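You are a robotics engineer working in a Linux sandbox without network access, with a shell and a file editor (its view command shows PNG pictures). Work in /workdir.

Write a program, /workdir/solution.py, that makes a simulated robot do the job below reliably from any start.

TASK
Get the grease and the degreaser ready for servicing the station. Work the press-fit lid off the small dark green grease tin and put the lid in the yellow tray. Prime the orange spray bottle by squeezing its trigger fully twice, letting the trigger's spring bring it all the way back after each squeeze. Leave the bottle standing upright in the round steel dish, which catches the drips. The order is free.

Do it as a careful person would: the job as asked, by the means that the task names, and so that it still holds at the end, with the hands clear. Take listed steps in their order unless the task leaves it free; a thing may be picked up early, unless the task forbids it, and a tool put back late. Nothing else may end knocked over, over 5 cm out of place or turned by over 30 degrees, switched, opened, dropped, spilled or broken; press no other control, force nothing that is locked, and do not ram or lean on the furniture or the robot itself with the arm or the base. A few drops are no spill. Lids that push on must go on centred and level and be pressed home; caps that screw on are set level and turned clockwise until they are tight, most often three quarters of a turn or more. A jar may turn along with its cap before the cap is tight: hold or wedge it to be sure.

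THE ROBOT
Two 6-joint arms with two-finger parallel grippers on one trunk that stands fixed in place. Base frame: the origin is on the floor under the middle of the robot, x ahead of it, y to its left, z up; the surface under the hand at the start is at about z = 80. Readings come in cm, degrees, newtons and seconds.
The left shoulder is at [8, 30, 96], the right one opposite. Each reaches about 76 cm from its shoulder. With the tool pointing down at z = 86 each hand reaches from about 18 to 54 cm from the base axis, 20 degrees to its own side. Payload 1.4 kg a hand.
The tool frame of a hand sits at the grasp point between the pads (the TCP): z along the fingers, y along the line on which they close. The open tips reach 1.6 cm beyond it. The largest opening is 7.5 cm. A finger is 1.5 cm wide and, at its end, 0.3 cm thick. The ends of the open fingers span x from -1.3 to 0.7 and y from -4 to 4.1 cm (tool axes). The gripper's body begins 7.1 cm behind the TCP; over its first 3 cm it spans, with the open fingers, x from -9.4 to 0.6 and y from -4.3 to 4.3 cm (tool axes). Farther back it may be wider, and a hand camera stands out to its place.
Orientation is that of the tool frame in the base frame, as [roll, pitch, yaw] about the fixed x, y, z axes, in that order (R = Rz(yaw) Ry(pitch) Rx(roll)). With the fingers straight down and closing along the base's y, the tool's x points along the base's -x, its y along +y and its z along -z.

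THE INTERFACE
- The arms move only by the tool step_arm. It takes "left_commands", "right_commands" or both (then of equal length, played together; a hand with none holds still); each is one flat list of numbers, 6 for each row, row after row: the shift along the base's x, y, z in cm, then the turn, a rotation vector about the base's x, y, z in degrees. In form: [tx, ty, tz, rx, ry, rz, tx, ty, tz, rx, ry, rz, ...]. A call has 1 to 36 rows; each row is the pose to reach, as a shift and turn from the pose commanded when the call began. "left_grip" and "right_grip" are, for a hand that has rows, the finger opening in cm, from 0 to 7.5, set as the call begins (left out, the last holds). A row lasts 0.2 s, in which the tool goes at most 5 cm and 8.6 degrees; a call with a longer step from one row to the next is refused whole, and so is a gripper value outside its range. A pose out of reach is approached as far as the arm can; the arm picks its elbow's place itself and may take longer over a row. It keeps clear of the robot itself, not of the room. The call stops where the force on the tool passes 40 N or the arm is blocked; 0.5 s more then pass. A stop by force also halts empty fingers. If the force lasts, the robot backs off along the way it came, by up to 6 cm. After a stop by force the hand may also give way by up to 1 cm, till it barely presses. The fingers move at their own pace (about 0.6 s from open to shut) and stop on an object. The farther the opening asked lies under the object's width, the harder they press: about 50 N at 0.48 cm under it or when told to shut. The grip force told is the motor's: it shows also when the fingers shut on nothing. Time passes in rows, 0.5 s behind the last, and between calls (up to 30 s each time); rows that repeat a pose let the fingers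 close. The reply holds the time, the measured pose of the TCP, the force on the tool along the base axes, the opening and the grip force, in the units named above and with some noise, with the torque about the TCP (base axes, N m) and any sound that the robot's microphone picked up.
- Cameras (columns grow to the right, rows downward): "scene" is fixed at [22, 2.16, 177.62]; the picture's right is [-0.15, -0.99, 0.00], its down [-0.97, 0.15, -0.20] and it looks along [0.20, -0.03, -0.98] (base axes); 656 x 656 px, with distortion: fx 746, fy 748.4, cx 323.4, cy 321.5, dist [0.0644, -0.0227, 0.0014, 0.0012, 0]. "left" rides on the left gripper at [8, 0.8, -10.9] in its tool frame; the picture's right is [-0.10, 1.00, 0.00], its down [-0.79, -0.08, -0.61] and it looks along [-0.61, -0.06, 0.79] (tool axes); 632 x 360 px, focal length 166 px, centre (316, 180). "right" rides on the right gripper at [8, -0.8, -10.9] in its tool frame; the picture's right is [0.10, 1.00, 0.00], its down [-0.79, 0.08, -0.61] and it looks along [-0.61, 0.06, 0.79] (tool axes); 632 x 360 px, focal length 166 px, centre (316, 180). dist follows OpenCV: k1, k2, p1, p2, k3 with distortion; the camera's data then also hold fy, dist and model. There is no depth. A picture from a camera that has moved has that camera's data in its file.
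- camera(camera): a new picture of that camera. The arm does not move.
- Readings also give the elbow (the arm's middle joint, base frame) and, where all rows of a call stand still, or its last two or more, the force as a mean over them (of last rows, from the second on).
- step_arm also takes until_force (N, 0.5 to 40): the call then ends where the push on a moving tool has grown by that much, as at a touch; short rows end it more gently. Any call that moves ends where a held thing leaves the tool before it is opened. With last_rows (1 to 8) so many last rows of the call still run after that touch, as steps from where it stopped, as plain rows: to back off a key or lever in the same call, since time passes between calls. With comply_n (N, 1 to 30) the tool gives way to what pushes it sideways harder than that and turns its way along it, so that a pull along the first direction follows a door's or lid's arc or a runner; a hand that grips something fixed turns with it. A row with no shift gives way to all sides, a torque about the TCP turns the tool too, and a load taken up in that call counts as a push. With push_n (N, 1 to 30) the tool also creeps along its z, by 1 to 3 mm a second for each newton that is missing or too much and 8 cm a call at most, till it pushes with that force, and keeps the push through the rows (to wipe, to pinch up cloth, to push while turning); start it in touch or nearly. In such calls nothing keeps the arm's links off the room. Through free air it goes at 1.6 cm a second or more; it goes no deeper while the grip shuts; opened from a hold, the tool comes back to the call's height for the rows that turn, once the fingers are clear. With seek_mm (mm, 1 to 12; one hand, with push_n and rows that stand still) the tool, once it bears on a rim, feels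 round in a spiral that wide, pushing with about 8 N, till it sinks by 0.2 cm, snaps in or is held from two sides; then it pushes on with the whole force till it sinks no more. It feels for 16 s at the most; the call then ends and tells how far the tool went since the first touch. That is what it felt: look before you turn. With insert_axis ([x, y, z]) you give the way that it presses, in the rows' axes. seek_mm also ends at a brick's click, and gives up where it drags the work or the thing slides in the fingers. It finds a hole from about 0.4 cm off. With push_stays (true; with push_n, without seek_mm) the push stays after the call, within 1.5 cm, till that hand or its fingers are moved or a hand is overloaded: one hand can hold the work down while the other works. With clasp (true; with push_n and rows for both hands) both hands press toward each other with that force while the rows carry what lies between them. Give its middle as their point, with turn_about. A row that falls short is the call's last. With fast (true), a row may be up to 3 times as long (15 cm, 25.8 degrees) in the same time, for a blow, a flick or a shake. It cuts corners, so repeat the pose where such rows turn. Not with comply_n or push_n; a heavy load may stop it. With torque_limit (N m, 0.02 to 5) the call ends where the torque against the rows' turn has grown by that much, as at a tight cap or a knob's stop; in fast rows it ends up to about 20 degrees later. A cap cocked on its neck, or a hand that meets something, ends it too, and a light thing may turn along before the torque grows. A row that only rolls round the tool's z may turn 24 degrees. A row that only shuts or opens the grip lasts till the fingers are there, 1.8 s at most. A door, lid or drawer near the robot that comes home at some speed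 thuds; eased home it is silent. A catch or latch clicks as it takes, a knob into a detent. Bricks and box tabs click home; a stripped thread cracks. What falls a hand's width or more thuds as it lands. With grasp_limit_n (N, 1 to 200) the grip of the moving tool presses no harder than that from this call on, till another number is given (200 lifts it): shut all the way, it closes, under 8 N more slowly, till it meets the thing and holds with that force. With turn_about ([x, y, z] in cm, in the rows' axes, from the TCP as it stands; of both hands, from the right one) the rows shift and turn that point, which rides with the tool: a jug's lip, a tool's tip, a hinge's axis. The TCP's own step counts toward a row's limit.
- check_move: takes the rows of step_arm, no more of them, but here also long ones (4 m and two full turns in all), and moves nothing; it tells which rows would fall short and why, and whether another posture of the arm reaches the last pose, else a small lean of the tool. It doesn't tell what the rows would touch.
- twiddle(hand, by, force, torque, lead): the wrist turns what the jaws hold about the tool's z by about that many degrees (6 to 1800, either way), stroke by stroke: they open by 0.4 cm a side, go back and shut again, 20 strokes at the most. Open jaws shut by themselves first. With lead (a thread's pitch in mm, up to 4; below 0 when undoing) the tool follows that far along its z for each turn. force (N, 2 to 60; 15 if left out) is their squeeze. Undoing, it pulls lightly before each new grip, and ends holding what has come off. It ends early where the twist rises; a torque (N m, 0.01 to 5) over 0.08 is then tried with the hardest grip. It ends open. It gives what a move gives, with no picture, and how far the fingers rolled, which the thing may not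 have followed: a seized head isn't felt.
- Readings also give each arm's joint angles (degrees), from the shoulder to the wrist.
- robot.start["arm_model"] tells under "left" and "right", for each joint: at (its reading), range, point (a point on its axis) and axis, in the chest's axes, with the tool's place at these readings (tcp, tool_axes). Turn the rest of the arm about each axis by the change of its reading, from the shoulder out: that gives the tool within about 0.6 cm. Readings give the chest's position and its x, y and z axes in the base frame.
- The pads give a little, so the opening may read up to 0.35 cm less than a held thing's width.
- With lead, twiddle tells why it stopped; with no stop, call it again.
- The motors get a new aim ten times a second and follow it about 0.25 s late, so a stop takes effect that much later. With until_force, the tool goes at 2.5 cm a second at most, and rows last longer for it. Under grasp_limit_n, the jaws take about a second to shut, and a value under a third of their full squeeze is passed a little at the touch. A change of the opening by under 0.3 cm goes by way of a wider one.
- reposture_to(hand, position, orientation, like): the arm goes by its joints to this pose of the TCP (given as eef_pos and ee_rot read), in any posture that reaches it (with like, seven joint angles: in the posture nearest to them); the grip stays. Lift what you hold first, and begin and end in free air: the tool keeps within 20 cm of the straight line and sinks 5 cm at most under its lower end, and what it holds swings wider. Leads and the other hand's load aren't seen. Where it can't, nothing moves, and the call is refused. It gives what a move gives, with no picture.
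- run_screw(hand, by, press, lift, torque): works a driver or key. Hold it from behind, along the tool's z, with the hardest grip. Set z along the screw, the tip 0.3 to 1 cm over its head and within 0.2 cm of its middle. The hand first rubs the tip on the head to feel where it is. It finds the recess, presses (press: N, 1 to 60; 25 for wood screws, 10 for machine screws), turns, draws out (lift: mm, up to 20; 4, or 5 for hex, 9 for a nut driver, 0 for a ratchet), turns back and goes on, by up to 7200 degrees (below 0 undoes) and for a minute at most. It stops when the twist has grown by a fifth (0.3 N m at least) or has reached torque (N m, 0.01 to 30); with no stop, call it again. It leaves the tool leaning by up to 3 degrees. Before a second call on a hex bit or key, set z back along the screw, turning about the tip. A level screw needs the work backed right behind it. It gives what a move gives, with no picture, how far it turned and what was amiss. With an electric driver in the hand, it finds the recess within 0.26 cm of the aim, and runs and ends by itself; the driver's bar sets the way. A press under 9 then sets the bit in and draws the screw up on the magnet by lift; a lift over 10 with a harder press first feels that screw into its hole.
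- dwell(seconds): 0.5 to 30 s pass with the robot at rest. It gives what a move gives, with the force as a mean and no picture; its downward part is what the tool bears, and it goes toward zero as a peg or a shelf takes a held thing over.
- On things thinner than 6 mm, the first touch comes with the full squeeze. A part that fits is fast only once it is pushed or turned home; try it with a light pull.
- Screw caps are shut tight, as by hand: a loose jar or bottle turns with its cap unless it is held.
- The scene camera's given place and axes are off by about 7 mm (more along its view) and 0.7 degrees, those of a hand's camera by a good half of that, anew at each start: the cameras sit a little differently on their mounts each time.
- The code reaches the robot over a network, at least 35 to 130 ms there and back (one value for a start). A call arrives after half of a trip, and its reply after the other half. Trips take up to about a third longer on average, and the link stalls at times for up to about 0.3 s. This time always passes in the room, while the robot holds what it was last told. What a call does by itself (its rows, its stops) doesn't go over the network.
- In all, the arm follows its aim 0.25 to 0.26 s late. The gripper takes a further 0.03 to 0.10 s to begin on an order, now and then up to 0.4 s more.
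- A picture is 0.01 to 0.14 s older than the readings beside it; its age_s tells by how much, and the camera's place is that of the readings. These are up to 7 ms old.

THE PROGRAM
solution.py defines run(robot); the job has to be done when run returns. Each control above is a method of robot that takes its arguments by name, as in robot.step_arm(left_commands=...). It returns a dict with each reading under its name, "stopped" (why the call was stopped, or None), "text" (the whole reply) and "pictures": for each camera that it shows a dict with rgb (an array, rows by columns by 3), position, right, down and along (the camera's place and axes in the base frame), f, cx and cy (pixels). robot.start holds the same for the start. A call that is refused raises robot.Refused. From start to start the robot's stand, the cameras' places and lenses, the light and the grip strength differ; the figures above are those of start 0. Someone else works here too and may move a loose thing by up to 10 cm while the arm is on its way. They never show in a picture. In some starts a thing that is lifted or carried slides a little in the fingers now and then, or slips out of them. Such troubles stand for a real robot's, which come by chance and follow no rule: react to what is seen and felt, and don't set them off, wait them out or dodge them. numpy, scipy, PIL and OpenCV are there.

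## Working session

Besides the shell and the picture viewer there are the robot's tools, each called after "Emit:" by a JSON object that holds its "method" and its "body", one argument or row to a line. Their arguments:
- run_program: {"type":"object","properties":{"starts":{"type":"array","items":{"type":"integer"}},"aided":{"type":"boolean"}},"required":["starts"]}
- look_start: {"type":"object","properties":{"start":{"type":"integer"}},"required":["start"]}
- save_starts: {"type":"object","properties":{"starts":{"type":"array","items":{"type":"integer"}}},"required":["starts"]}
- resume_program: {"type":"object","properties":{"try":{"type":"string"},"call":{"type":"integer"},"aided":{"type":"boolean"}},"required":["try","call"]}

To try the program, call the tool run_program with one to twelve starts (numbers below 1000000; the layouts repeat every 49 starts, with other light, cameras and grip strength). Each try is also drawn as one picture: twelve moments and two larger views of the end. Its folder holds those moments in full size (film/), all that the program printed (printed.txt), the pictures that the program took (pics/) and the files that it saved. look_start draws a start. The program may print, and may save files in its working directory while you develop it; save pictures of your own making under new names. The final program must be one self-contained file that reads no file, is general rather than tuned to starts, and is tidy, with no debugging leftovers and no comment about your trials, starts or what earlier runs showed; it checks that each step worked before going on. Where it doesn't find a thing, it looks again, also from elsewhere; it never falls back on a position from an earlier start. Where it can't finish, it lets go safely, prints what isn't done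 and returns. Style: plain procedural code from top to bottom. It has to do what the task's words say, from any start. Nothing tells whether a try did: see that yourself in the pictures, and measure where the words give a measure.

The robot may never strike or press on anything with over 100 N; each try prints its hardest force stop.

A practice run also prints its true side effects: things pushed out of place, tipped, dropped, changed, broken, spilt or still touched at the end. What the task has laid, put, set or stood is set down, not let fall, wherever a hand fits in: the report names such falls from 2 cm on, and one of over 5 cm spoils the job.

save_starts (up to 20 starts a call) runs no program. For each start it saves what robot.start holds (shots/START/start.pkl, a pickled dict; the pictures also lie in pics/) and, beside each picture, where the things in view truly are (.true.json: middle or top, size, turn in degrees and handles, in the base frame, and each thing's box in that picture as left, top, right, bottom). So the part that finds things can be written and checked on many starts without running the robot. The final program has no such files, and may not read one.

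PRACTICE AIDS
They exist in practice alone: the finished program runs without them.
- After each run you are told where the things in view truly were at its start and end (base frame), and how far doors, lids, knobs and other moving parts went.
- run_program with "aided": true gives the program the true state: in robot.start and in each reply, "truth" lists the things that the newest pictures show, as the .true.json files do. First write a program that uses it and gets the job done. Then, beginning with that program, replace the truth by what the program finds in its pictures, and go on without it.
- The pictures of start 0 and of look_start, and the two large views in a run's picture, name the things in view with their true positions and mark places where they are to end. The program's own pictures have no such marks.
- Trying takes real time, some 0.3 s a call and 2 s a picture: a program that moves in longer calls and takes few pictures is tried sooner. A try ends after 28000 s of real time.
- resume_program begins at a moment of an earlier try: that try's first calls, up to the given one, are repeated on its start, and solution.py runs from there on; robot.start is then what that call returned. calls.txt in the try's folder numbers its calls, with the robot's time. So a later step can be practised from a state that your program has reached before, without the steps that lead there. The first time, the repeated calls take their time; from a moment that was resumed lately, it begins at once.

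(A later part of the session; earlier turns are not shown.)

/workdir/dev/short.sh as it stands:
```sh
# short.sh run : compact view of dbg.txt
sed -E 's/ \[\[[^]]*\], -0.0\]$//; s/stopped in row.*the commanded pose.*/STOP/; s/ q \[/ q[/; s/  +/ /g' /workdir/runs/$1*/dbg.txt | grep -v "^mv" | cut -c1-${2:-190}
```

Emit:
{"method": "run_program", "body": {
  "starts": [23,9,20,11,24,25],
  "aided": true
}}

```text
start 23: the program ran to its end; ended at 268 s after 237 calls; force stops 0; side effects: none; picture: runs/038_start23/film.png
truly, at the start (base frame, cm): grease tin middle [53.2, 9.0, 82.5], turned -90.0 degrees; degreaser bottle trigger middle [50.2, -1.1, 98.0], turned to -0.0 degrees (shut 0.0, open 20.0); degreaser bottle middle [50.2, -4.2, 91.2], turned -90.0 degrees; parts dish top [53.0, -21.0, 81.4], turned -90.0 degrees; reject tray middle [51.0, 23.0, 80.6], turned -90.0 degrees; steel parts dish middle [53.0, -21.0, 82.1], turned -90.0 degrees; grease tin lid middle [53.2, 9.0, 84.8], turned -90.0 degrees; spare end cap middle [71.5, 28.7, 80.7], turned -90.0 degrees; wide-bore cylinder body middle [71.6, 35.5, 81.5], turned 82.0 degrees; spare end cap middle [71.5, 23.7, 80.7], turned -90.0 degrees; wide-bore cylinder body middle [71.4, 40.4, 81.5], turned -136.0 degrees; wide-bore cylinder body middle [71.5, 45.7, 81.5], turned 46.0 degrees; upper coils middle [76.5, 29.9, 81.7], slid to 0.0 (shut 0.0, open 0.8); upper coils middle [76.5, 27.5, 81.7], slid to 0.0 (shut 0.0, open 0.8); coil spring middle [76.5, 29.9, 80.9], turned 153.0 degrees; coil spring middle [76.5, 27.5, 80.9], turned -12.0 degrees
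truly, at the end (base frame, cm): grease tin middle [53.1, 9.0, 82.5], turned -90.0 degrees; degreaser bottle trigger middle [56.0, -18.9, 99.4], turned to -0.0 degrees (shut 0.0, open 20.0); degreaser bottle middle [55.2, -21.8, 92.6], turned -105.0 degrees; parts dish top [53.0, -21.0, 81.4], turned -90.0 degrees; grease tin lid middle [50.9, 23.2, 80.8], turned -62.0 degrees; reject tray middle [51.0, 23.0, 80.6], turned -90.0 degrees; steel parts dish middle [53.0, -21.0, 82.1], turned -90.0 degrees; wide-bore cylinder body middle [71.6, 35.5, 81.5], turned 82.0 degrees; wide-bore cylinder body middle [71.4, 40.4, 81.5], turned -136.0 degrees; spare end cap middle [71.5, 28.7, 80.7], turned -90.0 degrees
truly, parts that move: degreaser bottle trigger turns from 0 (shut) to 20 (open) degrees: -0 at the start, -0 to 20 on the way, -0 at the end; upper coils slides from 0 (shut) to 8 (open) mm: 0 at the start, 0 to 0 on the way, 0 at the end; spring feeder slide slides from 0 (shut) to 66 (open) mm: 0 at the start, 0 to 0 on the way, 0 at the end
t 264.1 # 76 The job is done.

start 9: the program ran to its end; ended at 579 s after 546 calls; force stops 1, the hardest at 40 N; side effects: grease tin tipped; grease tin was pushed out of place; picture: runs/038_start9/film.png
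truly, at the start (base frame, cm): grease tin middle [58.2, 9.0, 82.5], turned -90.0 degrees; degreaser bottle trigger middle [55.2, -1.1, 98.0], turned to -0.0 degrees (shut 0.0, open 20.0); degreaser bottle middle [55.2, -4.2, 91.2], turned -90.0 degrees; parts dish top [58.0, -21.0, 81.4], turned -90.0 degrees; reject tray middle [56.0, 23.0, 80.6], turned -90.0 degrees; steel parts dish middle [58.0, -21.0, 82.1], turned -90.0 degrees; grease tin lid middle [58.2, 9.0, 84.8], turned -90.0 degrees; spare end cap middle [76.5, 28.7, 80.7], turned -90.0 degrees; wide-bore cylinder body middle [76.6, 35.5, 81.5], turned 82.0 degrees; spare end cap middle [76.5, 23.7, 80.7], turned -90.0 degrees; wide-bore cylinder body middle [76.4, 40.4, 81.5], turned -136.0 degrees; wide-bore cylinder body middle [76.5, 45.7, 81.5], turned 46.0 degrees; upper coils middle [81.5, 27.5, 81.7], slid to 0.0 (shut 0.0, open 0.8); coil spring middle [81.5, 27.5, 80.9], turned -12.0 degrees; upper coils middle [81.2, 22.5, 81.7], slid to 0.0 (shut 0.0, open 0.8); wide-bore cylinder body middle [76.5, 50.3, 81.5], turned -99.0 degrees
truly, at the end (base frame, cm): grease tin middle [50.9, 13.5, 82.2], turned -83.0 degrees; degreaser bottle trigger middle [56.1, -15.8, 99.4], turned to -0.0 degrees (shut 0.0, open 20.0); degreaser bottle middle [57.0, -18.8, 92.6], turned -73.0 degrees; reject tray middle [56.0, 23.0, 80.6], turned -90.0 degrees; steel parts dish middle [58.0, -21.0, 82.1], turned -90.0 degrees; grease tin lid middle [58.5, 9.0, 80.5], turned -90.0 degrees
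truly, parts that move: degreaser bottle trigger turns from 0 (shut) to 20 (open) degrees: -0 at the start, -0 to 20 on the way, -0 at the end; upper coils slides from 0 (shut) to 8 (open) mm: 0 at the start, 0 to 0 on the way, 0 at the end; spring feeder slide slides from 0 (shut) to 66 (open) mm: 0 at the start, 0 to 0 on the way, 0 at the end
t 269.7 # 68 Starting a step anew: the lid did not come off
t 313.8 # 78 Starting a step anew: stopped in row 3 (left hand): the force on the tool passed its limit at 40 N (the readings are from after the stop); the commanded pose is now the measured one
t 333.1 # 83 Starting a step anew: the open tin was not found
t 343.5 # 88 Starting a step anew: the open tin was not found
t 354.0 # 93 Starting a step anew: the open tin was not found
t 364.9 # 98 Starting a step anew: the open tin was not found
t 375.8 # 103 Starting a step anew: the open tin was not found
t 386.6 # 108 Starting a step anew: the open tin was not found
t 397.4 # 113 Starting a step anew: the open tin was not found
t 408.5 # 118 Starting a step anew: the open tin was not found
t 419.6 # 123 Starting a step anew: the open tin was not found
t 438.0 # 134 Starting a step anew: the left camera did not find the tin where it was expected
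t 465.9 # 141 Starting a step anew: the left camera did not find the tin where it was expected
t 493.3 # 148 Starting a step anew: the left camera did not find the tin where it was expected
t 529.6 # 157 Starting a step anew: the left camera did not find the tin where it was expected
t 559.8 # 164 Starting a step anew: the left camera did not find the tin where it was expected
t 578.6 # 165 Not done: take the lid off the tin; put the lid in the tray; leave the tin standing in its place

start 20: the program ran to its end; ended at 272 s after 259 calls; force stops 0; side effects: none; picture: runs/038_start20/film.png
truly, at the start (base frame, cm): grease tin middle [48.2, 4.0, 82.5], turned -90.0 degrees; degreaser bottle trigger middle [45.2, -6.1, 98.0], turned to -0.0 degrees (shut 0.0, open 20.0); degreaser bottle middle [45.2, -9.2, 91.2], turned -90.0 degrees; parts dish top [48.0, -26.0, 81.4], turned -90.0 degrees; steel parts dish middle [48.0, -26.0, 82.1], turned -90.0 degrees; reject tray middle [46.0, 18.0, 80.6], turned -90.0 degrees; grease tin lid middle [48.2, 4.0, 84.8], turned -90.0 degrees; wide-bore cylinder body middle [66.6, 30.5, 81.5], turned 82.0 degrees; wide-bore cylinder body middle [66.4, 35.4, 81.5], turned -136.0 degrees; spare end cap middle [66.5, 23.7, 80.7], turned -90.0 degrees; wide-bore cylinder body middle [66.5, 40.7, 81.5], turned 46.0 degrees; spare end cap middle [66.5, 18.7, 80.7], turned -90.0 degrees; wide-bore cylinder body middle [66.5, 45.3, 81.5], turned -99.0 degrees; narrow-bore cylinder body middle [71.6, 30.3, 81.5], turned -42.0 degrees; upper coils middle [71.5, 24.9, 81.7], slid to 0.0 (shut 0.0, open 0.8); coil spring middle [71.5, 24.9, 80.9], turned 153.0 degrees
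truly, at the end (base frame, cm): grease tin middle [48.4, 4.0, 82.5], turned -90.0 degrees; degreaser bottle trigger middle [49.0, -22.7, 99.4], turned to -0.0 degrees (shut 0.0, open 20.0); degreaser bottle middle [48.7, -25.8, 92.6], turned -95.0 degrees; steel parts dish middle [48.0, -26.0, 82.1], turned -90.0 degrees; grease tin lid middle [46.4, 18.1, 80.8], turned -66.0 degrees; reject tray middle [46.0, 18.0, 80.6], turned -90.0 degrees; wide-bore cylinder body middle [66.4, 35.4, 81.5], turned -136.0 degrees; wide-bore cylinder body middle [66.6, 30.5, 81.5], turned 82.0 degrees; wide-bore cylinder body middle [66.5, 40.7, 81.5], turned 46.0 degrees; spare end cap middle [66.5, 23.7, 80.7], turned -90.0 degrees; spare end cap middle [66.5, 18.7, 80.7], turned -90.0 degrees; narrow-bore cylinder body middle [71.5, 35.6, 81.5], turned 164.0 degrees; narrow-bore cylinder body middle [71.6, 30.3, 81.5], turned -42.0 degrees; narrow-bore cylinder body middle [71.7, 40.5, 81.5], turned -116.0 degrees; tray of empty bodies middle [71.5, 38.0, 80.6], turned -90.0 degrees; upper coils middle [71.5, 24.9, 81.7], slid to 0.0 (shut 0.0, open 0.8)
truly, parts that move: degreaser bottle trigger turns from 0 (shut) to 20 (open) degrees: -0 at the start, -0 to 20 on the way, -0 at the end; upper coils slides from 0 (shut) to 8 (open) mm: 0 at the start, 0 to 0 on the way, 0 at the end; spring feeder slide slides from 0 (shut) to 66 (open) mm: 0 at the start, 0 to 0 on the way, 0 at the end
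t 268.1 # 79 The job is done.

start 11: the program ran to its end; ended at 470 s after 494 calls; force stops 0; side effects: none; picture: runs/038_start11/film.png
truly, at the start (base frame, cm): grease tin middle [53.2, 9.0, 82.5], turned -90.0 degrees; degreaser bottle trigger middle [50.2, -1.1, 98.0], turned to -0.0 degrees (shut 0.0, open 20.0); degreaser bottle middle [50.2, -4.2, 91.2], turned -90.0 degrees; parts dish top [53.0, -21.0, 81.4], turned -90.0 degrees; reject tray middle [51.0, 23.0, 80.6], turned -90.0 degrees; steel parts dish middle [53.0, -21.0, 82.1], turned -90.0 degrees; grease tin lid middle [53.2, 9.0, 84.8], turned -90.0 degrees; spare end cap middle [71.5, 28.7, 80.7], turned -90.0 degrees; wide-bore cylinder body middle [71.6, 35.5, 81.5], turned 82.0 degrees; spare end cap middle [71.5, 23.7, 80.7], turned -90.0 degrees; wide-bore cylinder body middle [71.4, 40.4, 81.5], turned -136.0 degrees; wide-bore cylinder body middle [71.5, 45.7, 81.5], turned 46.0 degrees; upper coils middle [76.5, 29.9, 81.7], slid to 0.0 (shut 0.0, open 0.8); upper coils middle [76.5, 27.5, 81.7], slid to 0.0 (shut 0.0, open 0.8); coil spring middle [76.5, 29.9, 80.9], turned 153.0 degrees; coil spring middle [76.5, 27.5, 80.9], turned -12.0 degrees
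truly, at the end (base frame, cm): grease tin middle [53.2, 8.5, 82.5], turned -89.0 degrees; degreaser bottle trigger middle [52.6, -16.4, 99.4], turned to -0.0 degrees (shut 0.0, open 20.0); degreaser bottle middle [54.0, -19.1, 92.6], turned -64.0 degrees; parts dish top [53.0, -21.0, 81.4], turned -90.0 degrees; steel parts dish middle [53.0, -21.0, 82.1], turned -90.0 degrees; grease tin lid middle [51.5, 23.4, 80.8], turned -62.0 degrees; reject tray middle [51.1, 23.5, 80.6], turned -90.0 degrees; wide-bore cylinder body middle [71.6, 35.5, 81.5], turned 82.0 degrees; wide-bore cylinder body middle [71.4, 40.4, 81.5], turned -136.0 degrees; spare end cap middle [71.5, 28.7, 80.7], turned -90.0 degrees
truly, parts that move: degreaser bottle trigger turns from 0 (shut) to 20 (open) degrees: -0 at the start, -0 to 20 on the way, -0 at the end; upper coils slides from 0 (shut) to 8 (open) mm: 0 at the start, 0 to 0 on the way, 0 at the end; spring feeder slide slides from 0 (shut) to 66 (open) mm: 0 at the start, 0 to 0 on the way, 0 at the end
t 261.9 # 72 Starting a step anew: the left fingers missed the open tin
t 268.5 # 73 While letting go: stopped in row 1 (left hand): the held thing left the tool; the commanded pose is now the measured one
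t 327.6 # 87 While letting go: the left fingers missed the open tin
t 387.6 # 101 While letting go: the left fingers missed the open tin
t 394.1 # 101 While letting go: stopped in row 3 (left hand): the held thing left the tool; the commanded pose is now the measured one
t 421.5 # 107 Starting a step anew: the left camera did not find the open tin where it was expected
t 467.4 # 124 The job is done.

start 24: the program ran to its end; ended at 383 s after 346 calls; force stops 2, the hardest at 40 N; side effects: none; picture: runs/038_start24/film.png
truly, at the start (base frame, cm): grease tin middle [48.2, 9.0, 82.5], turned -90.0 degrees; degreaser bottle trigger middle [45.2, -1.1, 98.0], turned to -0.0 degrees (shut 0.0, open 20.0); degreaser bottle middle [45.2, -4.2, 91.2], turned -90.0 degrees; parts dish top [48.0, -21.0, 81.4], turned -90.0 degrees; reject tray middle [46.0, 23.0, 80.6], turned -90.0 degrees; steel parts dish middle [48.0, -21.0, 82.1], turned -90.0 degrees; grease tin lid middle [48.2, 9.0, 84.8], turned -90.0 degrees; spare end cap middle [66.5, 28.7, 80.7], turned -90.0 degrees; wide-bore cylinder body middle [66.6, 35.5, 81.5], turned 82.0 degrees; spare end cap middle [66.5, 23.7, 80.7], turned -90.0 degrees; wide-bore cylinder body middle [66.4, 40.4, 81.5], turned -136.0 degrees; wide-bore cylinder body middle [66.5, 45.7, 81.5], turned 46.0 degrees; upper coils middle [71.5, 29.9, 81.7], slid to 0.0 (shut 0.0, open 0.8); upper coils middle [71.5, 27.5, 81.7], slid to 0.0 (shut 0.0, open 0.8); coil spring middle [71.5, 29.9, 80.9], turned 153.0 degrees; coil spring middle [71.5, 27.5, 80.9], turned -12.0 degrees
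truly, at the end (base frame, cm): grease tin middle [48.2, 9.0, 82.5], turned -90.0 degrees; degreaser bottle trigger middle [51.2, -18.6, 99.4], turned to -0.0 degrees (shut 0.0, open 20.0); degreaser bottle middle [50.1, -21.5, 92.6], turned -110.0 degrees; parts dish top [48.0, -21.0, 81.4], turned -90.0 degrees; grease tin lid middle [46.7, 23.3, 80.8], turned -64.0 degrees; reject tray middle [46.0, 23.0, 80.6], turned -90.0 degrees; steel parts dish middle [48.0, -21.0, 82.1], turned -90.0 degrees; wide-bore cylinder body middle [66.6, 35.5, 81.5], turned 82.0 degrees; wide-bore cylinder body middle [66.4, 40.4, 81.5], turned -136.0 degrees; spare end cap middle [66.5, 28.7, 80.7], turned -90.0 degrees; spare end cap middle [66.5, 23.7, 80.7], turned -90.0 degrees; wide-bore cylinder body middle [66.5, 45.7, 81.5], turned 46.0 degrees; wide-bore cylinder body middle [66.5, 50.3, 81.5], turned -99.0 degrees; upper coils middle [71.5, 29.9, 81.7], slid to 0.0 (shut 0.0, open 0.8); narrow-bore cylinder body middle [71.6, 35.3, 81.5], turned -42.0 degrees; upper coils middle [71.5, 27.5, 81.7], slid to 0.0 (shut 0.0, open 0.8)
truly, parts that move: degreaser bottle trigger turns from 0 (shut) to 20 (open) degrees: -0 at the start, -0 to 20 on the way, -0 at the end; upper coils slides from 0 (shut) to 8 (open) mm: 0 at the start, 0 to 0 on the way, 0 at the end; spring feeder slide slides from 0 (shut) to 66 (open) mm: 0 at the start, 0 to 0 on the way, 0 at the end
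t 167.9 # 46 Starting a step anew: stopped in row 2 (right hand): the force on the tool passed its limit at 40 N (the readings are from after the stop); the commanded pose is now the measured one
t 224.8 # 60 Starting a step anew: stopped in row 2 (right hand): the force on the tool passed its limit at 40 N (the readings are from after the stop); the commanded pose is now the measured one
t 378.4 # 104 The job is done.

start 25: the program ran to its end; ended at 286 s after 252 calls; force stops 0; side effects: none; picture: runs/038_start25/film.png
truly, at the start (base frame, cm): grease tin middle [53.2, 4.0, 82.5], turned -90.0 degrees; degreaser bottle trigger middle [50.2, -6.1, 98.0], turned to -0.0 degrees (shut 0.0, open 20.0); degreaser bottle middle [50.2, -9.2, 91.2], turned -90.0 degrees; parts dish top [53.0, -26.0, 81.4], turned -90.0 degrees; steel parts dish middle [53.0, -26.0, 82.1], turned -90.0 degrees; reject tray middle [51.0, 18.0, 80.6], turned -90.0 degrees; grease tin lid middle [53.2, 4.0, 84.8], turned -90.0 degrees; wide-bore cylinder body middle [71.6, 30.5, 81.5], turned 82.0 degrees; wide-bore cylinder body middle [71.4, 35.4, 81.5], turned -136.0 degrees; spare end cap middle [71.5, 23.7, 80.7], turned -90.0 degrees; wide-bore cylinder body middle [71.5, 40.7, 81.5], turned 46.0 degrees; spare end cap middle [71.5, 18.7, 80.7], turned -90.0 degrees; wide-bore cylinder body middle [71.5, 45.3, 81.5], turned -99.0 degrees; narrow-bore cylinder body middle [76.6, 30.3, 81.5], turned -42.0 degrees; upper coils middle [76.5, 24.9, 81.7], slid to 0.0 (shut 0.0, open 0.8); narrow-bore cylinder body middle [76.5, 35.6, 81.5], turned 164.0 degrees
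truly, at the end (base frame, cm): grease tin middle [53.2, 4.0, 82.5], turned -93.0 degrees; degreaser bottle trigger middle [53.8, -22.8, 99.4], turned to -0.0 degrees (shut 0.0, open 20.0); degreaser bottle middle [54.0, -25.9, 92.6], turned -87.0 degrees; steel parts dish middle [53.0, -26.0, 82.1], turned -90.0 degrees; grease tin lid middle [51.1, 18.0, 80.8], turned -64.0 degrees; reject tray middle [50.9, 17.5, 80.6], turned -90.0 degrees; wide-bore cylinder body middle [71.4, 35.4, 81.5], turned -136.0 degrees; wide-bore cylinder body middle [71.6, 30.5, 81.5], turned 82.0 degrees; wide-bore cylinder body middle [71.5, 40.7, 81.5], turned 46.0 degrees
truly, parts that move: degreaser bottle trigger turns from 0 (shut) to 20 (open) degrees: -0 at the start, -0 to 20 on the way, -0 at the end; upper coils slides from 0 (shut) to 8 (open) mm: 0 at the start, 0 to 0 on the way, 0 at the end; spring feeder slide slides from 0 (shut) to 66 (open) mm: 0 at the start, 0 to 0 on the way, 0 at the end
t 281.6 # 79 The job is done.
```

```bash
cd /workdir/dev; sh short.sh 038_start9 175 | awk '/grip l/{f=1} f' | head -62
```

```text
grip l t 172.7 p [58.22, 9.71, 84.08] F [-0.6, -0.9, 0.2] w 4.62 36.4 q[20, 61, 44, 51, 80, -17] 
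see#50 t 172.7 l tin [58.37 9.32 79.05] [ 5.8 -2. ] -39 | 0.87 d 0.2 tip [-0.05 0.02 3.6 ] w 4.62 [[58.1, 8.9, 82.5], -90.0, 0]
see#51 t 176.9 l tin [52.7 10.17 81.3 ] [20.22 18.5 ] -39 | 0.85 d 0.0 tip [-0.03 0.05 3.6 ] w 4.62 [[53.1, 10.8, 84.0], -86.0, 26]
see#52 t 180.0 r tin [52.94 11.63 81.68] [21.59 15.76] -40 | 0.66 d 1.5 tip [ 1.07 -8.25 1.71] w 7.5 [[53.2, 10.8, 84.0], -86.0, 26]
see#53 t 183.4 r tin [52.55 11.2 81.83] [21.5 15.44] -40 | 0.57 d 0.6 tip [-0.04 -3.34 1.62] w 7.5 [[53.2, 10.9, 84.0], -86.0, 26]
see#54 t 187.5 r tin [52.9 10.95 81.9 ] [21.75 15.07] -40 | 0.70 d 0.4 tip [-0.44 -3.94 1.3 ] w 7.5 [[53.2, 10.9, 84.1], -86.0, 26]
see#55 t 191.3 r tin [52.48 11.22 81.94] [22.28 14.87] -40 | 0.64 d 0.5 tip [ 0.56 -1.41 1.35] w 7.5 [[53.2, 10.9, 84.1], -86.0, 26]
see#56 t 195.4 r tin [52.52 11.07 81.98] [22.16 15.02] -40 | 0.65 d 0.2 tip [-0.12 -1.29 0.99] w 7.5 [[53.2, 10.9, 84.1], -86.0, 26]
see#57 t 198.7 r tin [52.32 11.13 82.09] [22.57 15.59] -40 | 0.75 d 0.2 tip [0.19 0.7 1.15] w 7.5 [[53.2, 10.9, 84.1], -86.0, 26]
note r t 202.3 p [52.33, 10.59, 83.21] F [-1.0, -0.8, 1.5] w 4.36 36.4 q[37, 51, 85, -14, 75, 0] ['heard: pop']
grip r t 202.3 p [52.33, 10.59, 83.21] F [-1.0, -0.8, 1.5] w 4.36 36.4 q[37, 51, 85, -14, 75, 0] ['heard: pop']
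see#58 t 202.3 r tin [52.29 10.89 81.8 ] [22.65 16.37] -40 | 0.88 d 0.4 tip [0.02 0.74 1.09] w 4.36 [[53.2, 10.8, 83.8], -86.0, 27]
see#59 t 202.3 l tin [52.27 10.72 81.85] [20.89 18.39] -39 | 0.91 d 0.9 tip [0.74 0.16 3.3 ] w 4.62 [[53.2, 10.8, 83.8], -86.0, 27]
see#60 t 211.2 l tin [51.95 10.14 81.45] [21.07 18.91] -39 | 0.91 d 0.8 tip [-3.97 0.2 11.22] w 6.52 [[53.1, 10.9, 83.8], -85.0, 27]
see#61 t 215.3 l tin [51.99 10.06 81.34] [21.13 19.1 ] -39 | 0.92 d 0.1 tip [-2.45 -0.08 7.77] w 6.52 [[53.1, 10.9, 83.8], -85.0, 27]
see#62 t 219.4 l tin [51.87 10.01 81.06] [21.42 19.36] -39 | 0.92 d 0.3 tip [-0.9 0.18 5.81] w 6.51 [[52.9, 10.8, 83.5], -85.0, 28]
 settle left [ 0.63 0.17 -0.38] [-0.25 1.36 -0.34]
see#63 t 223.7 l tin [52.08 9.43 80.81] [21.81 19.81] -39 | 0.91 d 0.7 tip [-0.12 0.78 4.27] w 6.46 [[53.1, 10.3, 83.2], -85.0, 28]
 settle left [ 0.42 0.32 -0.08] [-0.5 0.37 -0.53]
see#64 t 227.5 l tin [52.09 9.13 80.95] [22.28 19.88] -40 | 0.91 d 0.3 tip [-0.07 0.75 4.14] w 6.47 [[53.2, 10.1, 83.2], -85.0, 28]
 settle left [ 0.31 0.26 -0.21] [-0.58 0.59 -0.05]
see#65 t 231.5 l tin [51.95 8.87 80.96] [22.74 19.72] -40 | 0.91 d 0.3 tip [0. 0.7 4.12] w 6.41 [[53.3, 9.9, 83.2], -85.0, 28]
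 settle left [ 0.33 0.25 -0.18] [-0.37 0.41 -0.18]
see#66 t 235.3 l tin [51.84 8.65 81.01] [23.14 19.61] -40 | 0.91 d 0.3 tip [0.03 0.67 4.1 ] w 6.37 [[53.4, 9.7, 83.2], -85.0, 28]
grip l t 238.1 p [53.48, 10.64, 85.44] F [10.1, 13.7, 2.2] w 4.6 36.0 q[12, 59, 50, 58, 53, -14] 
see#67 t 238.1 l tin [51.83 8.63 80.93] [23. 17.89] -41 | 0.81 d 0.1 tip [ 0.27 -0.02 3.82] w 4.6 [[53.3, 9.5, 83.2], -87.0, 25]
 gap -0.61 [1.6, 13.7, -1.8] 4.59 4.34
 gap -0.53 [9.4, 10.9, -3.0] 4.59 4.34
 gap -0.46 [7.8, 10.3, -3.8] 4.59 4.34
 gap -0.41 [6.4, 9.0, -5.9] 4.59 4.34
 gap -0.31 [6.9, 7.9, -7.4] 4.59 4.34
 gap -0.26 [10.1, 6.3, -7.0] 4.59 4.34
 gap -0.16 [6.7, 6.7, -8.8] 4.59 4.34
 gap -0.10 [6.6, 7.1, -7.8] 4.59 4.34
 gap 0.05 [14.4, 4.8, -5.0] 4.59 4.34
 gap 0.39 [15.1, 4.6, -5.9] 4.59 4.34
 gap 0.44 [14.1, 5.7, -8.2] 4.59 4.34
note l t 264.7 p [55.37, 12.57, 90.33] F [12.7, 5.2, -7.3] w 4.59 51.7 q[9, 69, 20, 79, 52, -17] ['left hand out of reach, approached as far as the arm can: row 1 (row 1: join
 gap 1.09 [11.2, 6.0, -9.1] 4.59 4.34
note l t 266.5 p [55.65, 12.74, 91.35] F [-0.1, 8.0, -8.8] w 4.59 52.7 q[9, 68, 19, 79, 52, -17] ['left hand out of reach, approached as far as the arm can: row 2 (row 2: join
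 gap 2.32 [-0.5, 7.8, -7.0] 4.59 4.34
note l t 268.5 p [55.88, 12.54, 91.92] F [-4.6, 9.5, -6.3] w 4.59 52.0 q[9, 60, 34, 68, 51, -16] ['left hand out of reach, approached as far as the arm can: row 3 (row 3: the 
Starting a step anew: the lid did not come off
 l t 269.7 p [54.49, 12.81, 90.11] F [-11.6, 9.3, -10.5] w 4.6 52.9 q[9, 61, 36, 70, 52, -16] 
 r t 269.7 p [52.69, 11.55, 85.92] F [0.2, -3.9, 5.2] w 4.34 52.3 q[37, 49, 85, -16, 73, 1] 
('degreaser bottle', [[57.0, -18.8, 92.6], -73.0, 0]) ('grease tin', [[53.6, 11.7, 86.8], -88.0, 17]) ('grease tin lid', [[54.2, 12.5, 89.8], -86.0, 28])
see#69 t 286.0 l tin [60.51 7.75 83.12] [6.31 1.03] -39 | 0.54 d 3.9 tip [-2.05 -0.06 0.78] w 4.59 [[54.2, 14.0, 82.5], -63.0, 0]
tin down l t 288.4 p [58.32, 9.62, 84.16] F [-0.5, 0.2, 2.4] w 4.59 52.4 q[19, 60, 46, 49, 78, -17] 
[[54.2, 14.0, 82.5], -63.0, 0]
find#71 open tin 0.98 [53.94 14.45 80. ] 0 0.23 [59.78 27.53 80. ] 0 [[54.2, 14.0, 82.5], -63.0, 0]
find#72 open tin 0.98 [53.94 14.46 80. ] 0 0.21 [59.82 27.57 80. ] 0 [[54.2, 14.0, 82.5], -63.0, 0]
find#73 tray 1.00 [55.78 23.45 80. ] -2 [[56.0, 23.0, 80.6], -90.0, 0]
find#74 lid 1.00 [58.17 9.27 80. ] 0 [[58.5, 9.0, 80.5], -90.0, 0]
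see#75 t 301.6 l lid [59.68 8.99 76.94] [ 1.65 -0.41] -21 | 0.79 d 3.4 tip [-6.35 -0.25 9.73] w 7.5 [[58.5, 9.0, 80.5], -90.0, 0]
 settle left [ 0.87 -0.21 0.92] [0.21 2.07 0.15]
see#76 t 307.4 l lid [59.47 9.32 77.86] [ 2.97 -0.73] -21 | 0.68 d 1.0 tip [-1.19 -0.11 4.24] w 7.51 [[58.5, 9.0, 80.5], -90.0, 0]
see#77 t 311.5 l lid [59.25 9.17 77.87] [ 3.41 -1.21] -22 | 0.68 d 0.3 tip [-2.47 0.34 3.92] w 7.51 [[58.5, 9.0, 80.5], -90.0, 0]
note l t 313.8 p [56.51, 10.49, 81.05] F [0.1, 0.1, 0.7] w 7.5 0.0 q[21, 56, 62, 38, 90, 0] STOP
Starting a step anew: STOP
 l t 313.8 p [56.51, 10.49, 81.05] F [0.1, 0.1, 0.7] w 7.5 0.0 q[21, 56, 62, 38, 90, 0] STOP
 r t 313.8 p [32.71, -34.17, 99.76] F [-0.1, 0.2, -1.0] w 5.64 0.1 q[-20, -59, 165, -5, 70, -3] STOP
('degreaser bottle', [[57.0, -18.8, 92.6], -73.0, 0]) ('grease tin', [[50.9, 13.5, 82.2], -83.0, 89]) ('grease tin lid', [[58.5, 9.0, 80.5], -90.0, 0])
```

```bash
cd /workdir/dev; sh short.sh 038_start24 175 | sed -n '12,66p'
```

```text
grip r t 40.1 p [46.24, -5.34, 94.24] F [-0.9, 0.4, 0.0] w 3.2 37.1 q[45, 17, 131, -43, 133, 9] 
see#9 t 40.1 r bottle [45.27 -5.83 78.82] [6.49 1.87] 98 | 0.75 d 0.5 tip [-0.11 -0.8 15.32] w 3.2 [[45.5, -4.1, 91.3], -88.0, 2]
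see#10 t 46.1 r bottle [45.88 -5.85 85.22] [2.03 1.44] 89 | 0.75 d 0.1 tip [-0.08 -0.89 15.33] w 3.2 [[45.3, -4.3, 97.6], -96.0, 2]
watch 0.82 0.62 [ 47.5 -21.25 80. ] [[48.0, -21.0, 82.1], -90.0, 0]
see#12 t 50.8 r bottle [ 48.34 -20.91 85.38] [ 5.42 -2.28] 90 | 0.78 d 0.1 tip [-0.11 -0.78 15.31] w 3.2 [[48.5, -20.2, 98.0], -96.0, 2]
see#13 t 53.1 r bottle [ 48.81 -22.47 85.59] [3.86 1.39] 98 | 0.77 d 0.2 tip [-0.22 -0.78 15.31] w 3.2 [[48.6, -21.1, 98.3], -95.0, 3]
watch 0.42 0.29 [ 47.25 -21.5 80. ] [[48.0, -21.0, 82.1], -90.0, 0]
see#15 t 59.0 r bottle [ 49.56 -23.14 79.98] [1.63 2.06] 86 | 0.78 d 0.2 tip [-0.15 -0.76 15.3 ] w 3.2 [[49.1, -21.9, 92.7], -104.0, 5]
see#16 t 61.5 r bottle [ 49.67 -23.01 79.87] [ 5.2 -0.04] 79 | 0.77 d 0.2 tip [ 0.28 0.34 15.55] w 3.54 [[49.9, -22.2, 92.7], -105.0, 1]
see#17 t 63.5 r bottle [ 49.66 -23.02 79.82] [ 4.57 -0.26] 79 | 0.75 d 0.1 tip [ 0.53 0.19 15.65] w 4.25 [[49.8, -22.2, 92.6], -105.0, 0]
see#18 t 66.0 r bottle [ 49.56 -23.27 79.81] [ 5.14 -0.22] 84 | 0.74 d 0.3 tip [ 0.59 0.14 15.7 ] w 4.25 [[49.8, -22.2, 92.6], -105.0, 0]
see#19 t 68.1 r bottle [ 49.9 -23.22 79.76] [ 3.12 -0.2 ] 75 | 0.77 d 0.3 tip [ 0.16 -0.01 15.64] w 4.25 [[49.8, -22.2, 92.6], -105.0, 0]
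find#20 dish 0.63 [ 47. -21. 80.] 0.0 [[48.0, -21.0, 82.1], -90.0, 0]
find#21 bottle 0.31 [43.45 21.33 80. ] 195 0.97 [ 48.48 -23.01 81.4 ] 73 [[49.8, -22.2, 92.6], -105.0, 0]
find#22 dish 0.63 [ 47. -21. 80.] 0.0 [[48.0, -21.0, 82.1], -90.0, 0]
find#23 bottle 0.31 [43.45 21.33 80. ] 195 0.97 [ 48.47 -23.01 81.4 ] 73 [[49.8, -22.2, 92.6], -105.0, 0]
find#24 bottle 0.30 [43.45 21.34 80. ] 195 0.97 [ 48.47 -23.02 81.4 ] 73 [[49.8, -22.2, 92.6], -105.0, 0]
see#25 t 85.8 r bottle [ 49.9 -23.97 79.92] [2.09 1.19] 76 | 0.81 d 2.3 tip [ 2.03 12.22 17.92] w 7.51 [[49.8, -22.2, 92.6], -105.0, 0]
see#26 t 92.6 r bottle [ 49.76 -23.53 79.72] [3.41 0.34] 75 | 0.83 d 0.5 tip [ 1.37 3.23 15.58] w 7.51 [[49.8, -22.2, 92.6], -105.0, 0]
see#27 t 95.3 r bottle [ 49.68 -23.48 79.84] [3.52 0.27] 75 | 0.81 d 0.1 tip [ 1.6 1.47 15.16] w 7.51 [[49.8, -22.2, 92.6], -105.0, 0]
see#28 t 98.4 r bottle [ 49.67 -23.41 79.87] [3.74 0.19] 75 | 0.76 d 0.1 tip [ 1.57 0.28 15.06] w 7.51 [[49.8, -22.2, 92.6], -105.0, 0]
see#29 t 103.5 r bottle [ 49.27 -23.37 80. ] [ 6.19 -0.03] 81 | 0.64 d 0.4 tip [ 1.52 -0.82 14.84] w 7.51 [[49.8, -22.2, 92.6], -105.0, 0]
note r t 108.2 p [50.22, -22.43, 94.92] F [1.7, 0.7, 0.3] w 4.7 26.3 q[23, 10, 138, -44, 128, 6] ['heard: click']
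squeeze r t 108.2 p [50.22, -22.43, 94.92] F [1.7, 0.7, 0.3] w 4.7 26.3 q[23, 10, 138, -44, 128, 6] ['heard: click']
see#30 t 108.2 r bottle [ 49.87 -22.83 80.02] [ 3.99 -1.62] 86 | 0.74 d 0.7 tip [ 0.42 -0.81 14.68] w 4.7 [[50.1, -22.2, 92.8], -111.0, 2] [[50.8, -20.3, 99.6], 20.0]
see#31 t 113.5 r bottle [ 49.96 -22.61 79.9 ] [3.27 0.11] 71 | 0.71 d 0.9 tip [ 0.97 -0.74 14.81] w 7.49 [[50.1, -21.7, 92.6], -109.0, 0]
see#32 t 115.6 r bottle [ 49.78 -22.63 79.96] [ 4.47 -0.03] 74 | 0.70 d 0.2 tip [ 1.61 -0.71 14.83] w 7.49 [[50.1, -21.7, 92.6], -109.0, 0]
note r t 120.3 p [50.49, -21.22, 94.81] F [-0.7, 0.5, 0.5] w 4.68 31.1 q[24, 12, 136, -43, 130, 7] ['heard: click']
squeeze r t 120.3 p [50.49, -21.22, 94.81] F [-0.7, 0.5, 0.5] w 4.68 31.1 q[24, 12, 136, -43, 130, 7] ['heard: click']
see#33 t 120.3 r bottle [ 50. -22.09 79.97] [ 4.76 -0.42] 66 | 0.74 d 0.6 tip [ 0.8 -0.5 14.64] w 4.68 [[50.3, -21.2, 92.6], -111.0, 0] [[51.1, -19.1, 99.4], 20.0]
see#34 t 126.1 r bottle [ 49.71 -22.4 79.97] [ 5.08 -0.13] 74 | 0.67 d 0.2 tip [ 1.75 -0.73 14.78] w 7.49 [[50.2, -21.5, 92.6], -110.0, 0]
find#35 open tin 0.36 [47.79 25.53 80. ] 0 [[48.2, 9.0, 82.5], -90.0, 0]
find#36 tray 0.99 [44.86 22.89 80. ] 0 [[46.0, 23.0, 80.6], -90.0, 0]
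find#37 dish 0.66 [ 47. -21. 80.] 0.0 [[48.0, -21.0, 82.1], -90.0, 0]
find#38 tin 0.51 [65.76 -2.09 80. ] 0 1.00 [47.06 9.08 80. ] 0 0.80 [ 66.51 -36.23 80. ] 0 [[48.2, 9.0, 82.5], -90.0, 0]
see#39 t 140.4 l tin [49.02 8.16 80.1 ] [-1.69 -1.8 ] -37 | 0.93 d 2.2 tip [-4.69 0.03 11.37] w 7.49 [[48.2, 9.0, 82.5], -90.0, 0]
see#40 t 143.6 l tin [48.87 8.26 80.13] [-1.35 -1.99] -37 | 0.92 d 0.2 tip [-1.36 0.02 8.04] w 7.49 [[48.2, 9.0, 82.5], -90.0, 0]
see#41 t 147.8 l tin [48.71 8.24 80.14] [-1.35 -2.02] -37 | 0.91 d 0.2 tip [-0.77 0.05 5.61] w 7.49 [[48.2, 9.0, 82.5], -90.0, 0]
see#42 t 151.9 l tin [48.67 8.25 80.16] [-1.44 -2.08] -37 | 0.85 d 0.1 tip [0.12 0.04 3.86] w 7.49 [[48.2, 9.0, 82.5], -90.0, 0]
grip l t 155.2 p [48.19, 8.29, 85.49] F [0.4, -0.3, 1.4] w 4.56 36.8 q[28, 40, 79, 41, 89, -10] 
see#43 t 155.2 l tin [48.56 8.26 80.17] [-1.75 -2.73] -37 | 0.85 d 0.1 tip [0.21 0.08 3.82] w 4.56 [[48.1, 9.0, 82.5], -90.0, 0]
see#44 t 159.7 l tin [48.74 8.01 82.5 ] [ 3.7 25. ] -32 | 0.84 d 0.0 tip [0.23 0.11 3.82] w 4.59 [[48.5, 9.7, 84.9], -85.0, 30]
see#45 t 162.6 r tin [49.5 9.15 80.13] [ 2.23 19.41] -33 | 0.75 d 2.7 tip [ 0.68 -9.02 4.91] w 7.49 [[48.5, 9.7, 84.9], -85.0, 30]
note r t 167.9 p [47.53, 4.81, 84.49] F [-0.6, -0.9, 1.8] w 7.49 0.1 q[38, 37, 119, -46, 79, -16] STOP
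Starting a step anew: STOP
 l t 167.9 p [48.91, 10.69, 87.06] F [-0.1, 0.2, 0.0] w 4.6 36.1 q[14, 36, 87, 33, 58, -9] STOP
 r t 167.9 p [47.53, 4.81, 84.49] F [-0.6, -0.9, 1.8] w 7.49 0.1 q[38, 37, 119, -46, 79, -16] STOP
('degreaser bottle', [[50.1, -21.5, 92.6], -110.0, 0]) ('grease tin', [[48.5, 9.9, 84.8], -84.0, 30]) ('grease tin lid', [[48.8, 11.0, 86.8], -84.0, 30])
see#47 t 181.6 l tin [48.39 8.38 81.84] [-0.72 -2.46] -36 | 0.85 d 0.1 tip [0.24 0.08 3.8 ] w 4.6 [[48.0, 9.1, 84.2], -90.0, 1]
tin down l t 183.9 p [48.27, 8.26, 85.49] F [-3.4, 2.7, 0.6] w 4.6 36.0 q[28, 40, 79, 41, 89, -10] ['stops so far: 1, the hardest at 40 N']
[[48.2, 9.0, 82.5], -90.0, 0]
find#49 open tin 0.36 [47.76 25.59 80. ] 0 [[48.2, 9.0, 82.5], -90.0, 0]
find#50 tray 0.99 [44.86 22.89 80. ] 0 [[46.0, 23.0, 80.6], -90.0, 0]
find#51 dish 0.66 [ 47. -21. 80.] 0.0 [[48.0, -21.0, 82.1], -90.0, 0]
find#52 tin 0.51 [65.76 -2.09 80. ] 0 1.00 [47.06 9.05 80. ] 0 0.79 [ 66.5 -36.24 80. ] 0 [[48.2, 9.0, 82.5], -90.0, 0]
```

```bash
cd /workdir/dev; sh short.sh 038_start24 175 | sed -n '67,125p' | grep -v ^find; cat fits.py; python3 fits.py 038_start24 45 59
```

```text
see#53 t 198.9 l tin [48.99 8.09 79.99] [-1.42 -1.75] -37 | 0.94 d 2.2 tip [-4.8 0.35 11.31] w 7.45 [[48.2, 9.0, 82.5], -90.0, 0]
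see#54 t 201.9 l tin [48.9 8.28 80.11] [-1.44 -2.02] -37 | 0.93 d 0.2 tip [-1.29 -0.1 8.13] w 7.45 [[48.2, 9.0, 82.5], -90.0, 0]
see#55 t 203.7 l tin [48.75 8.32 80.07] [-1.2 -2.11] -37 | 0.90 d 0.2 tip [-0.5 0.11 5.84] w 7.45 [[48.2, 9.0, 82.5], -90.0, 0]
see#56 t 207.9 l tin [48.62 8.17 80.15] [-1.3 -2.08] -37 | 0.87 d 0.2 tip [0.09 0.19 3.83] w 7.45 [[48.2, 9.0, 82.5], -90.0, 0]
grip l t 211.3 p [48.17, 8.36, 85.43] F [-3.0, 1.3, 0.1] w 4.59 36.1 q[28, 40, 79, 41, 89, -9] ['stops so far: 1, the hardest at 40 N']
see#57 t 211.3 l tin [48.6 8.26 80.19] [-0.51 -2.35] -37 | 0.83 d 0.1 tip [0.07 0.03 3.74] w 4.59 [[48.2, 9.0, 82.5], -90.0, 0]
see#58 t 216.7 l tin [48.6 8.23 82.23] [ 5.02 26.1 ] -31 | 0.85 d 0.0 tip [0.12 0.05 3.72] w 4.59 [[48.4, 9.9, 84.5], -84.0, 31]
see#59 t 219.7 r tin [49.27 9.22 79.8 ] [ 1.51 18.49] -32 | 0.75 d 2.7 tip [ 0.65 -8.55 5.12] w 7.49 [[48.4, 10.0, 84.6], -84.0, 31]
note r t 224.8 p [47.54, 5.23, 85.17] F [-1.3, 0.1, 1.9] w 7.49 0.1 q[38, 38, 120, -50, 77, -16] STOP
Starting a step anew: STOP
 l t 224.8 p [48.67, 10.95, 86.62] F [1.0, 1.0, 0.6] w 4.59 36.1 q[14, 36, 88, 32, 58, -8] STOP
 r t 224.8 p [47.54, 5.23, 85.17] F [-1.3, 0.1, 1.9] w 7.49 0.1 q[38, 38, 120, -50, 77, -16] STOP
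('degreaser bottle', [[50.1, -21.5, 92.6], -110.0, 0]) ('grease tin', [[48.4, 10.1, 84.5], -84.0, 30]) ('grease tin lid', [[48.6, 11.2, 86.4], -84.0, 30])
see#61 t 238.0 l tin [48.58 8.34 81.97] [-2.34 -1.66] -38 | 0.85 d 0.0 tip [0.2 0.1 3.71] w 4.59 [[48.2, 9.0, 84.2], -90.0, 1]
tin down l t 240.2 p [48.3, 8.4, 85.52] F [-1.4, 1.1, 0.0] w 4.59 35.7 q[27, 43, 74, 46, 89, -8] ['stops so far: 2, the hardest at 40 N']
[[48.3, 9.0, 82.6], -89.0, 2]
see#67 t 255.4 l tin [49.09 8.2 80.09] [-1.59 -1.76] -37 | 0.94 d 2.1 tip [-4.79 0.06 10.92] w 7.49 [[48.3, 9.0, 82.5], -89.0, 0]
see#68 t 258.6 l tin [48.88 8.3 80.1 ] [-1.29 -1.96] -37 | 0.93 d 0.2 tip [-1.33 -0.02 8.25] w 7.49 [[48.3, 9.0, 82.5], -89.0, 0]
see#69 t 262.7 l tin [48.82 8.29 80.13] [-1.31 -1.95] -37 | 0.91 d 0.1 tip [-0.89 -0.02 5.5 ] w 7.49 [[48.3, 9.0, 82.5], -89.0, 0]
see#70 t 266.4 l tin [48.9 8.33 80.15] [-1.37 -1.91] -37 | 0.92 d 0.1 tip [-0.62 -0.02 5.86] w 7.49 [[48.3, 9.0, 82.5], -89.0, 0]
see#71 t 270.8 l tin [48.81 8.41 80.14] [-1. -2.16] -36 | 0.86 d 0.1 tip [0.13 0.01 3.81] w 7.49 [[48.3, 9.0, 82.5], -89.0, 0]
grip l t 274.1 p [48.37, 8.45, 85.46] F [-0.7, 0.1, -0.2] w 4.55 35.1 q[28, 40, 79, 41, 89, -9] ['stops so far: 2, the hardest at 40 N']
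see#72 t 274.1 l tin [48.76 8.38 80.17] [-1.12 -2.35] -36 | 0.87 d 0.1 tip [0.15 0.06 3.79] w 4.55 [[48.3, 9.0, 82.5], -89.0, 0]
see#73 t 278.6 l tin [48.74 8.32 82.18] [ 3.34 24.91] -31 | 0.84 d 0.0 tip [0.21 0.11 3.78] w 4.55 [[48.5, 10.0, 84.5], -84.0, 30]
see#74 t 281.4 r tin [49.23 9.12 80.55] [ 8.61 29.13] -32 | 0.76 d 1.9 tip [ 0.44 -9.17 2.07] w 7.49 [[48.5, 10.0, 84.6], -83.0, 30]
see#75 t 286.6 r tin [49.07 8.75 81.05] [ 8.74 29.3 ] -32 | 0.75 d 0.6 tip [-0.26 -3.25 0.86] w 7.49 [[48.5, 10.0, 84.6], -83.0, 30]
see#76 t 289.1 r tin [49.24 8.78 80.99] [ 8.89 29.42] -32 | 0.76 d 0.2 tip [-0.1 -4.11 1.4 ] w 7.49 [[48.5, 10.0, 84.6], -83.0, 30]
see#77 t 291.8 r tin [49.02 8.82 81.17] [ 9.02 29.47] -32 | 0.84 d 0.3 tip [ 0.26 -1.26 1.18] w 7.49 [[48.5, 10.0, 84.6], -83.0, 30]
see#78 t 294.3 r tin [48.95 8.69 81.33] [ 9.15 29.35] -32 | 0.88 d 0.2 tip [-0.02 0.85 1.17] w 7.49 [[48.5, 10.1, 84.6], -83.0, 30]
see#79 t 298.1 r tin [49.07 8.65 81.42] [ 8.96 29.22] -32 | 0.81 d 0.2 tip [-0.13 0.49 0.74] w 7.49 [[48.5, 10.1, 84.6], -83.0, 30]
see#80 t 302.0 r tin [49.06 8.6 81.39] [ 8.9 29.16] -32 | 0.87 d 0.1 tip [-0.03 0.6 1.3 ] w 7.49 [[48.5, 10.1, 84.6], -83.0, 30]
grip r t 305.6 p [48.73, 8.59, 83.03] F [3.3, 2.6, -0.3] w 4.38 36.0 q[41, 43, 98, -18, 82, -18] ['stops so far: 2, the hardest at 40 N']
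see#81 t 305.6 r tin [49.09 8.68 81.4 ] [ 9.12 29.15] -33 | 0.94 d 0.1 tip [0.02 0.51 1.19] w 4.38 [[48.5, 10.1, 84.6], -83.0, 30]
see#82 t 305.6 l tin [48.73 8.43 82.29] [ 3.07 24.89] -31 | 0.86 d 0.1 tip [0.28 0.12 3.71] w 4.55 [[48.5, 10.1, 84.6], -83.0, 30]
 gap 0.12 [-0.5, -1.7, -4.0] 4.54 4.36
 gap 0.09 [1.8, -1.6, -4.0] 4.54 4.36
 gap 0.20 [2.3, -1.6, -4.9] 4.54 4.36
 gap 0.19 [0.2, -0.9, -5.7] 4.54 4.36
 gap 0.28 [0.2, -1.1, -7.3] 4.54 4.36
note l t 320.1 p [49.3, 13.32, 92.25] F [-0.2, 0.0, -2.7] w 4.54 51.5 q[10, 32, 82, 43, 56, -11] ['heard: pop', 'stops so far: 2, the hardest at 40 N']
 gap 5.20 [2.5, -0.8, -0.6] 4.54 4.36
popped r t 321.1 p [48.53, 8.68, 83.86] F [-1.5, -0.1, 2.5] w 4.36 51.0 q[42, 42, 95, -11, 83, -17] ['stops so far: 2, the hardest at 40 N']
[[48.3, 10.4, 85.4], -84.0, 34]
see#84 t 324.2 l tray [47.36 23.14 79.44] [-0.29 -1.51] -4 | 0.69 d 2.6 tip [-1.8 -0.28 9.64] w 4.54 [[46.0, 23.0, 80.6], -90.0, 0]
lid down l t 332.3 p [46.79, 23.3, 82.34] F [-2.2, -0.5, 1.7] w 4.54 51.4 q[9, 30, 103, 27, 90, -1] ['stops so far: 2, the hardest at 40 N']
[[46.7, 23.4, 81.9], -63.0, 2]
see#86 t 337.0 r open tin [49.06 8.29 82.26] [ 8.94 29.29] -33 | 0.91 d 0.2 tip [-0.02 0.65 1.28] w 4.36 [[48.7, 9.8, 85.5], -85.0, 30]
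see#87 t 340.2 l open tin [49.3 7.92 82.8 ] [ 3.28 25.67] -32 | 0.95 d 0.7 tip [-2.94 -0.51 11.35] w 6.47 [[48.7, 9.8, 85.5], -85.0, 30]
see#88 t 342.9 l open tin [49.07 7.77 82.83] [ 3.16 25.73] -31 | 0.95 d 0.3 tip [-1.35 0.3 8.16] w 6.47 [[48.7, 9.8, 85.6], -85.0, 30]
see#89 t 345.5 l open tin [49. 7.75 83.01] [ 3.1 25.91] -31 | 0.94 d 0.2 tip [-0.65 0.21 5.66] w 6.47 [[48.7, 9.8, 85.6], -85.0, 30]
see#90 t 347.9 l open tin [48.91 7.75 83.07] [ 3.06 25.99] -31 | 0.95 d 0.1 tip [-0.01 0.09 3.81] w 6.47 [[48.7, 9.8, 85.6], -85.0, 30]
grip l t 351.0 p [48.9, 10.44, 87.69] F [-2.3, 1.8, 0.2] w 4.37 35.1 q[14, 34, 89, 30, 58, -8] ['stops so far: 2, the hardest at 40 N']
see#91 t 351.0 l open tin [48.92 7.77 83.09] [ 3.04 25.71] -31 | 0.95 d 0.0 tip [0.13 0.09 3.8 ] w 4.37 [[48.7, 9.8, 85.6], -85.0, 30]
see#92 t 366.1 l open tin [48.5 8.5 81.51] [ 0.03 -2.47] -35 | 0.92 d 0.2 tip [0.22 0.07 3.73] w 4.37 [[48.2, 9.2, 84.0], -89.0, 2]
tin down l t 368.5 p [48.33, 8.28, 85.44] F [-2.2, 1.1, 0.1] w 4.37 34.7 q[28, 40, 80, 40, 90, -10] ['stops so far: 2, the hardest at 40 N']
import sys; from ut import *
exec(open('a_vision.py').read())
L=load(sys.argv[1]); idx=[int(a) for a in sys.argv[2:]] or [i for i,l in enumerate(L) if 'fit' in l[1]]
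tiles=[]
for i in idx:
    n,c,r,rgb=L[i]; c=dict(c,rgb=rgb)
    if 'fit' in c:
        parts,place,rot=c['fit']; pts,pix,_=outline(c,parts,place,rot); m=pix if len(pix) else np.array([[316,180.]])
        ctr=(m.min(0)+m.max(0))/2; half=max((m.max(0)-m.min(0)).max()*.8,30)
    else: pix=np.zeros((0,2)); ctr=np.array([316,200]); half=80
    s=160/half; A=np.array([[s,0,160-s*ctr[0]],[0,s,160-s*ctr[1]]])
    im=cv2.warpAffine((255*(rgb/255)**.6).astype('u1'),A,(320,320),flags=cv2.INTER_CUBIC)
    for p in pix@A[:,:2].T+A[:,2]: cv2.circle(im,tuple(int(round(v)) for v in p),1,(255,0,0),-1)
    cv2.putText(im,f'{i} {n}',(3,14),0,.5,(0,0,255),1); tiles.append(im)
while len(tiles)%4: tiles.append(tiles[0]*0)
save(np.vstack([np.hstack(tiles[k:k+4]) for k in range(0,len(tiles),4)]))
```

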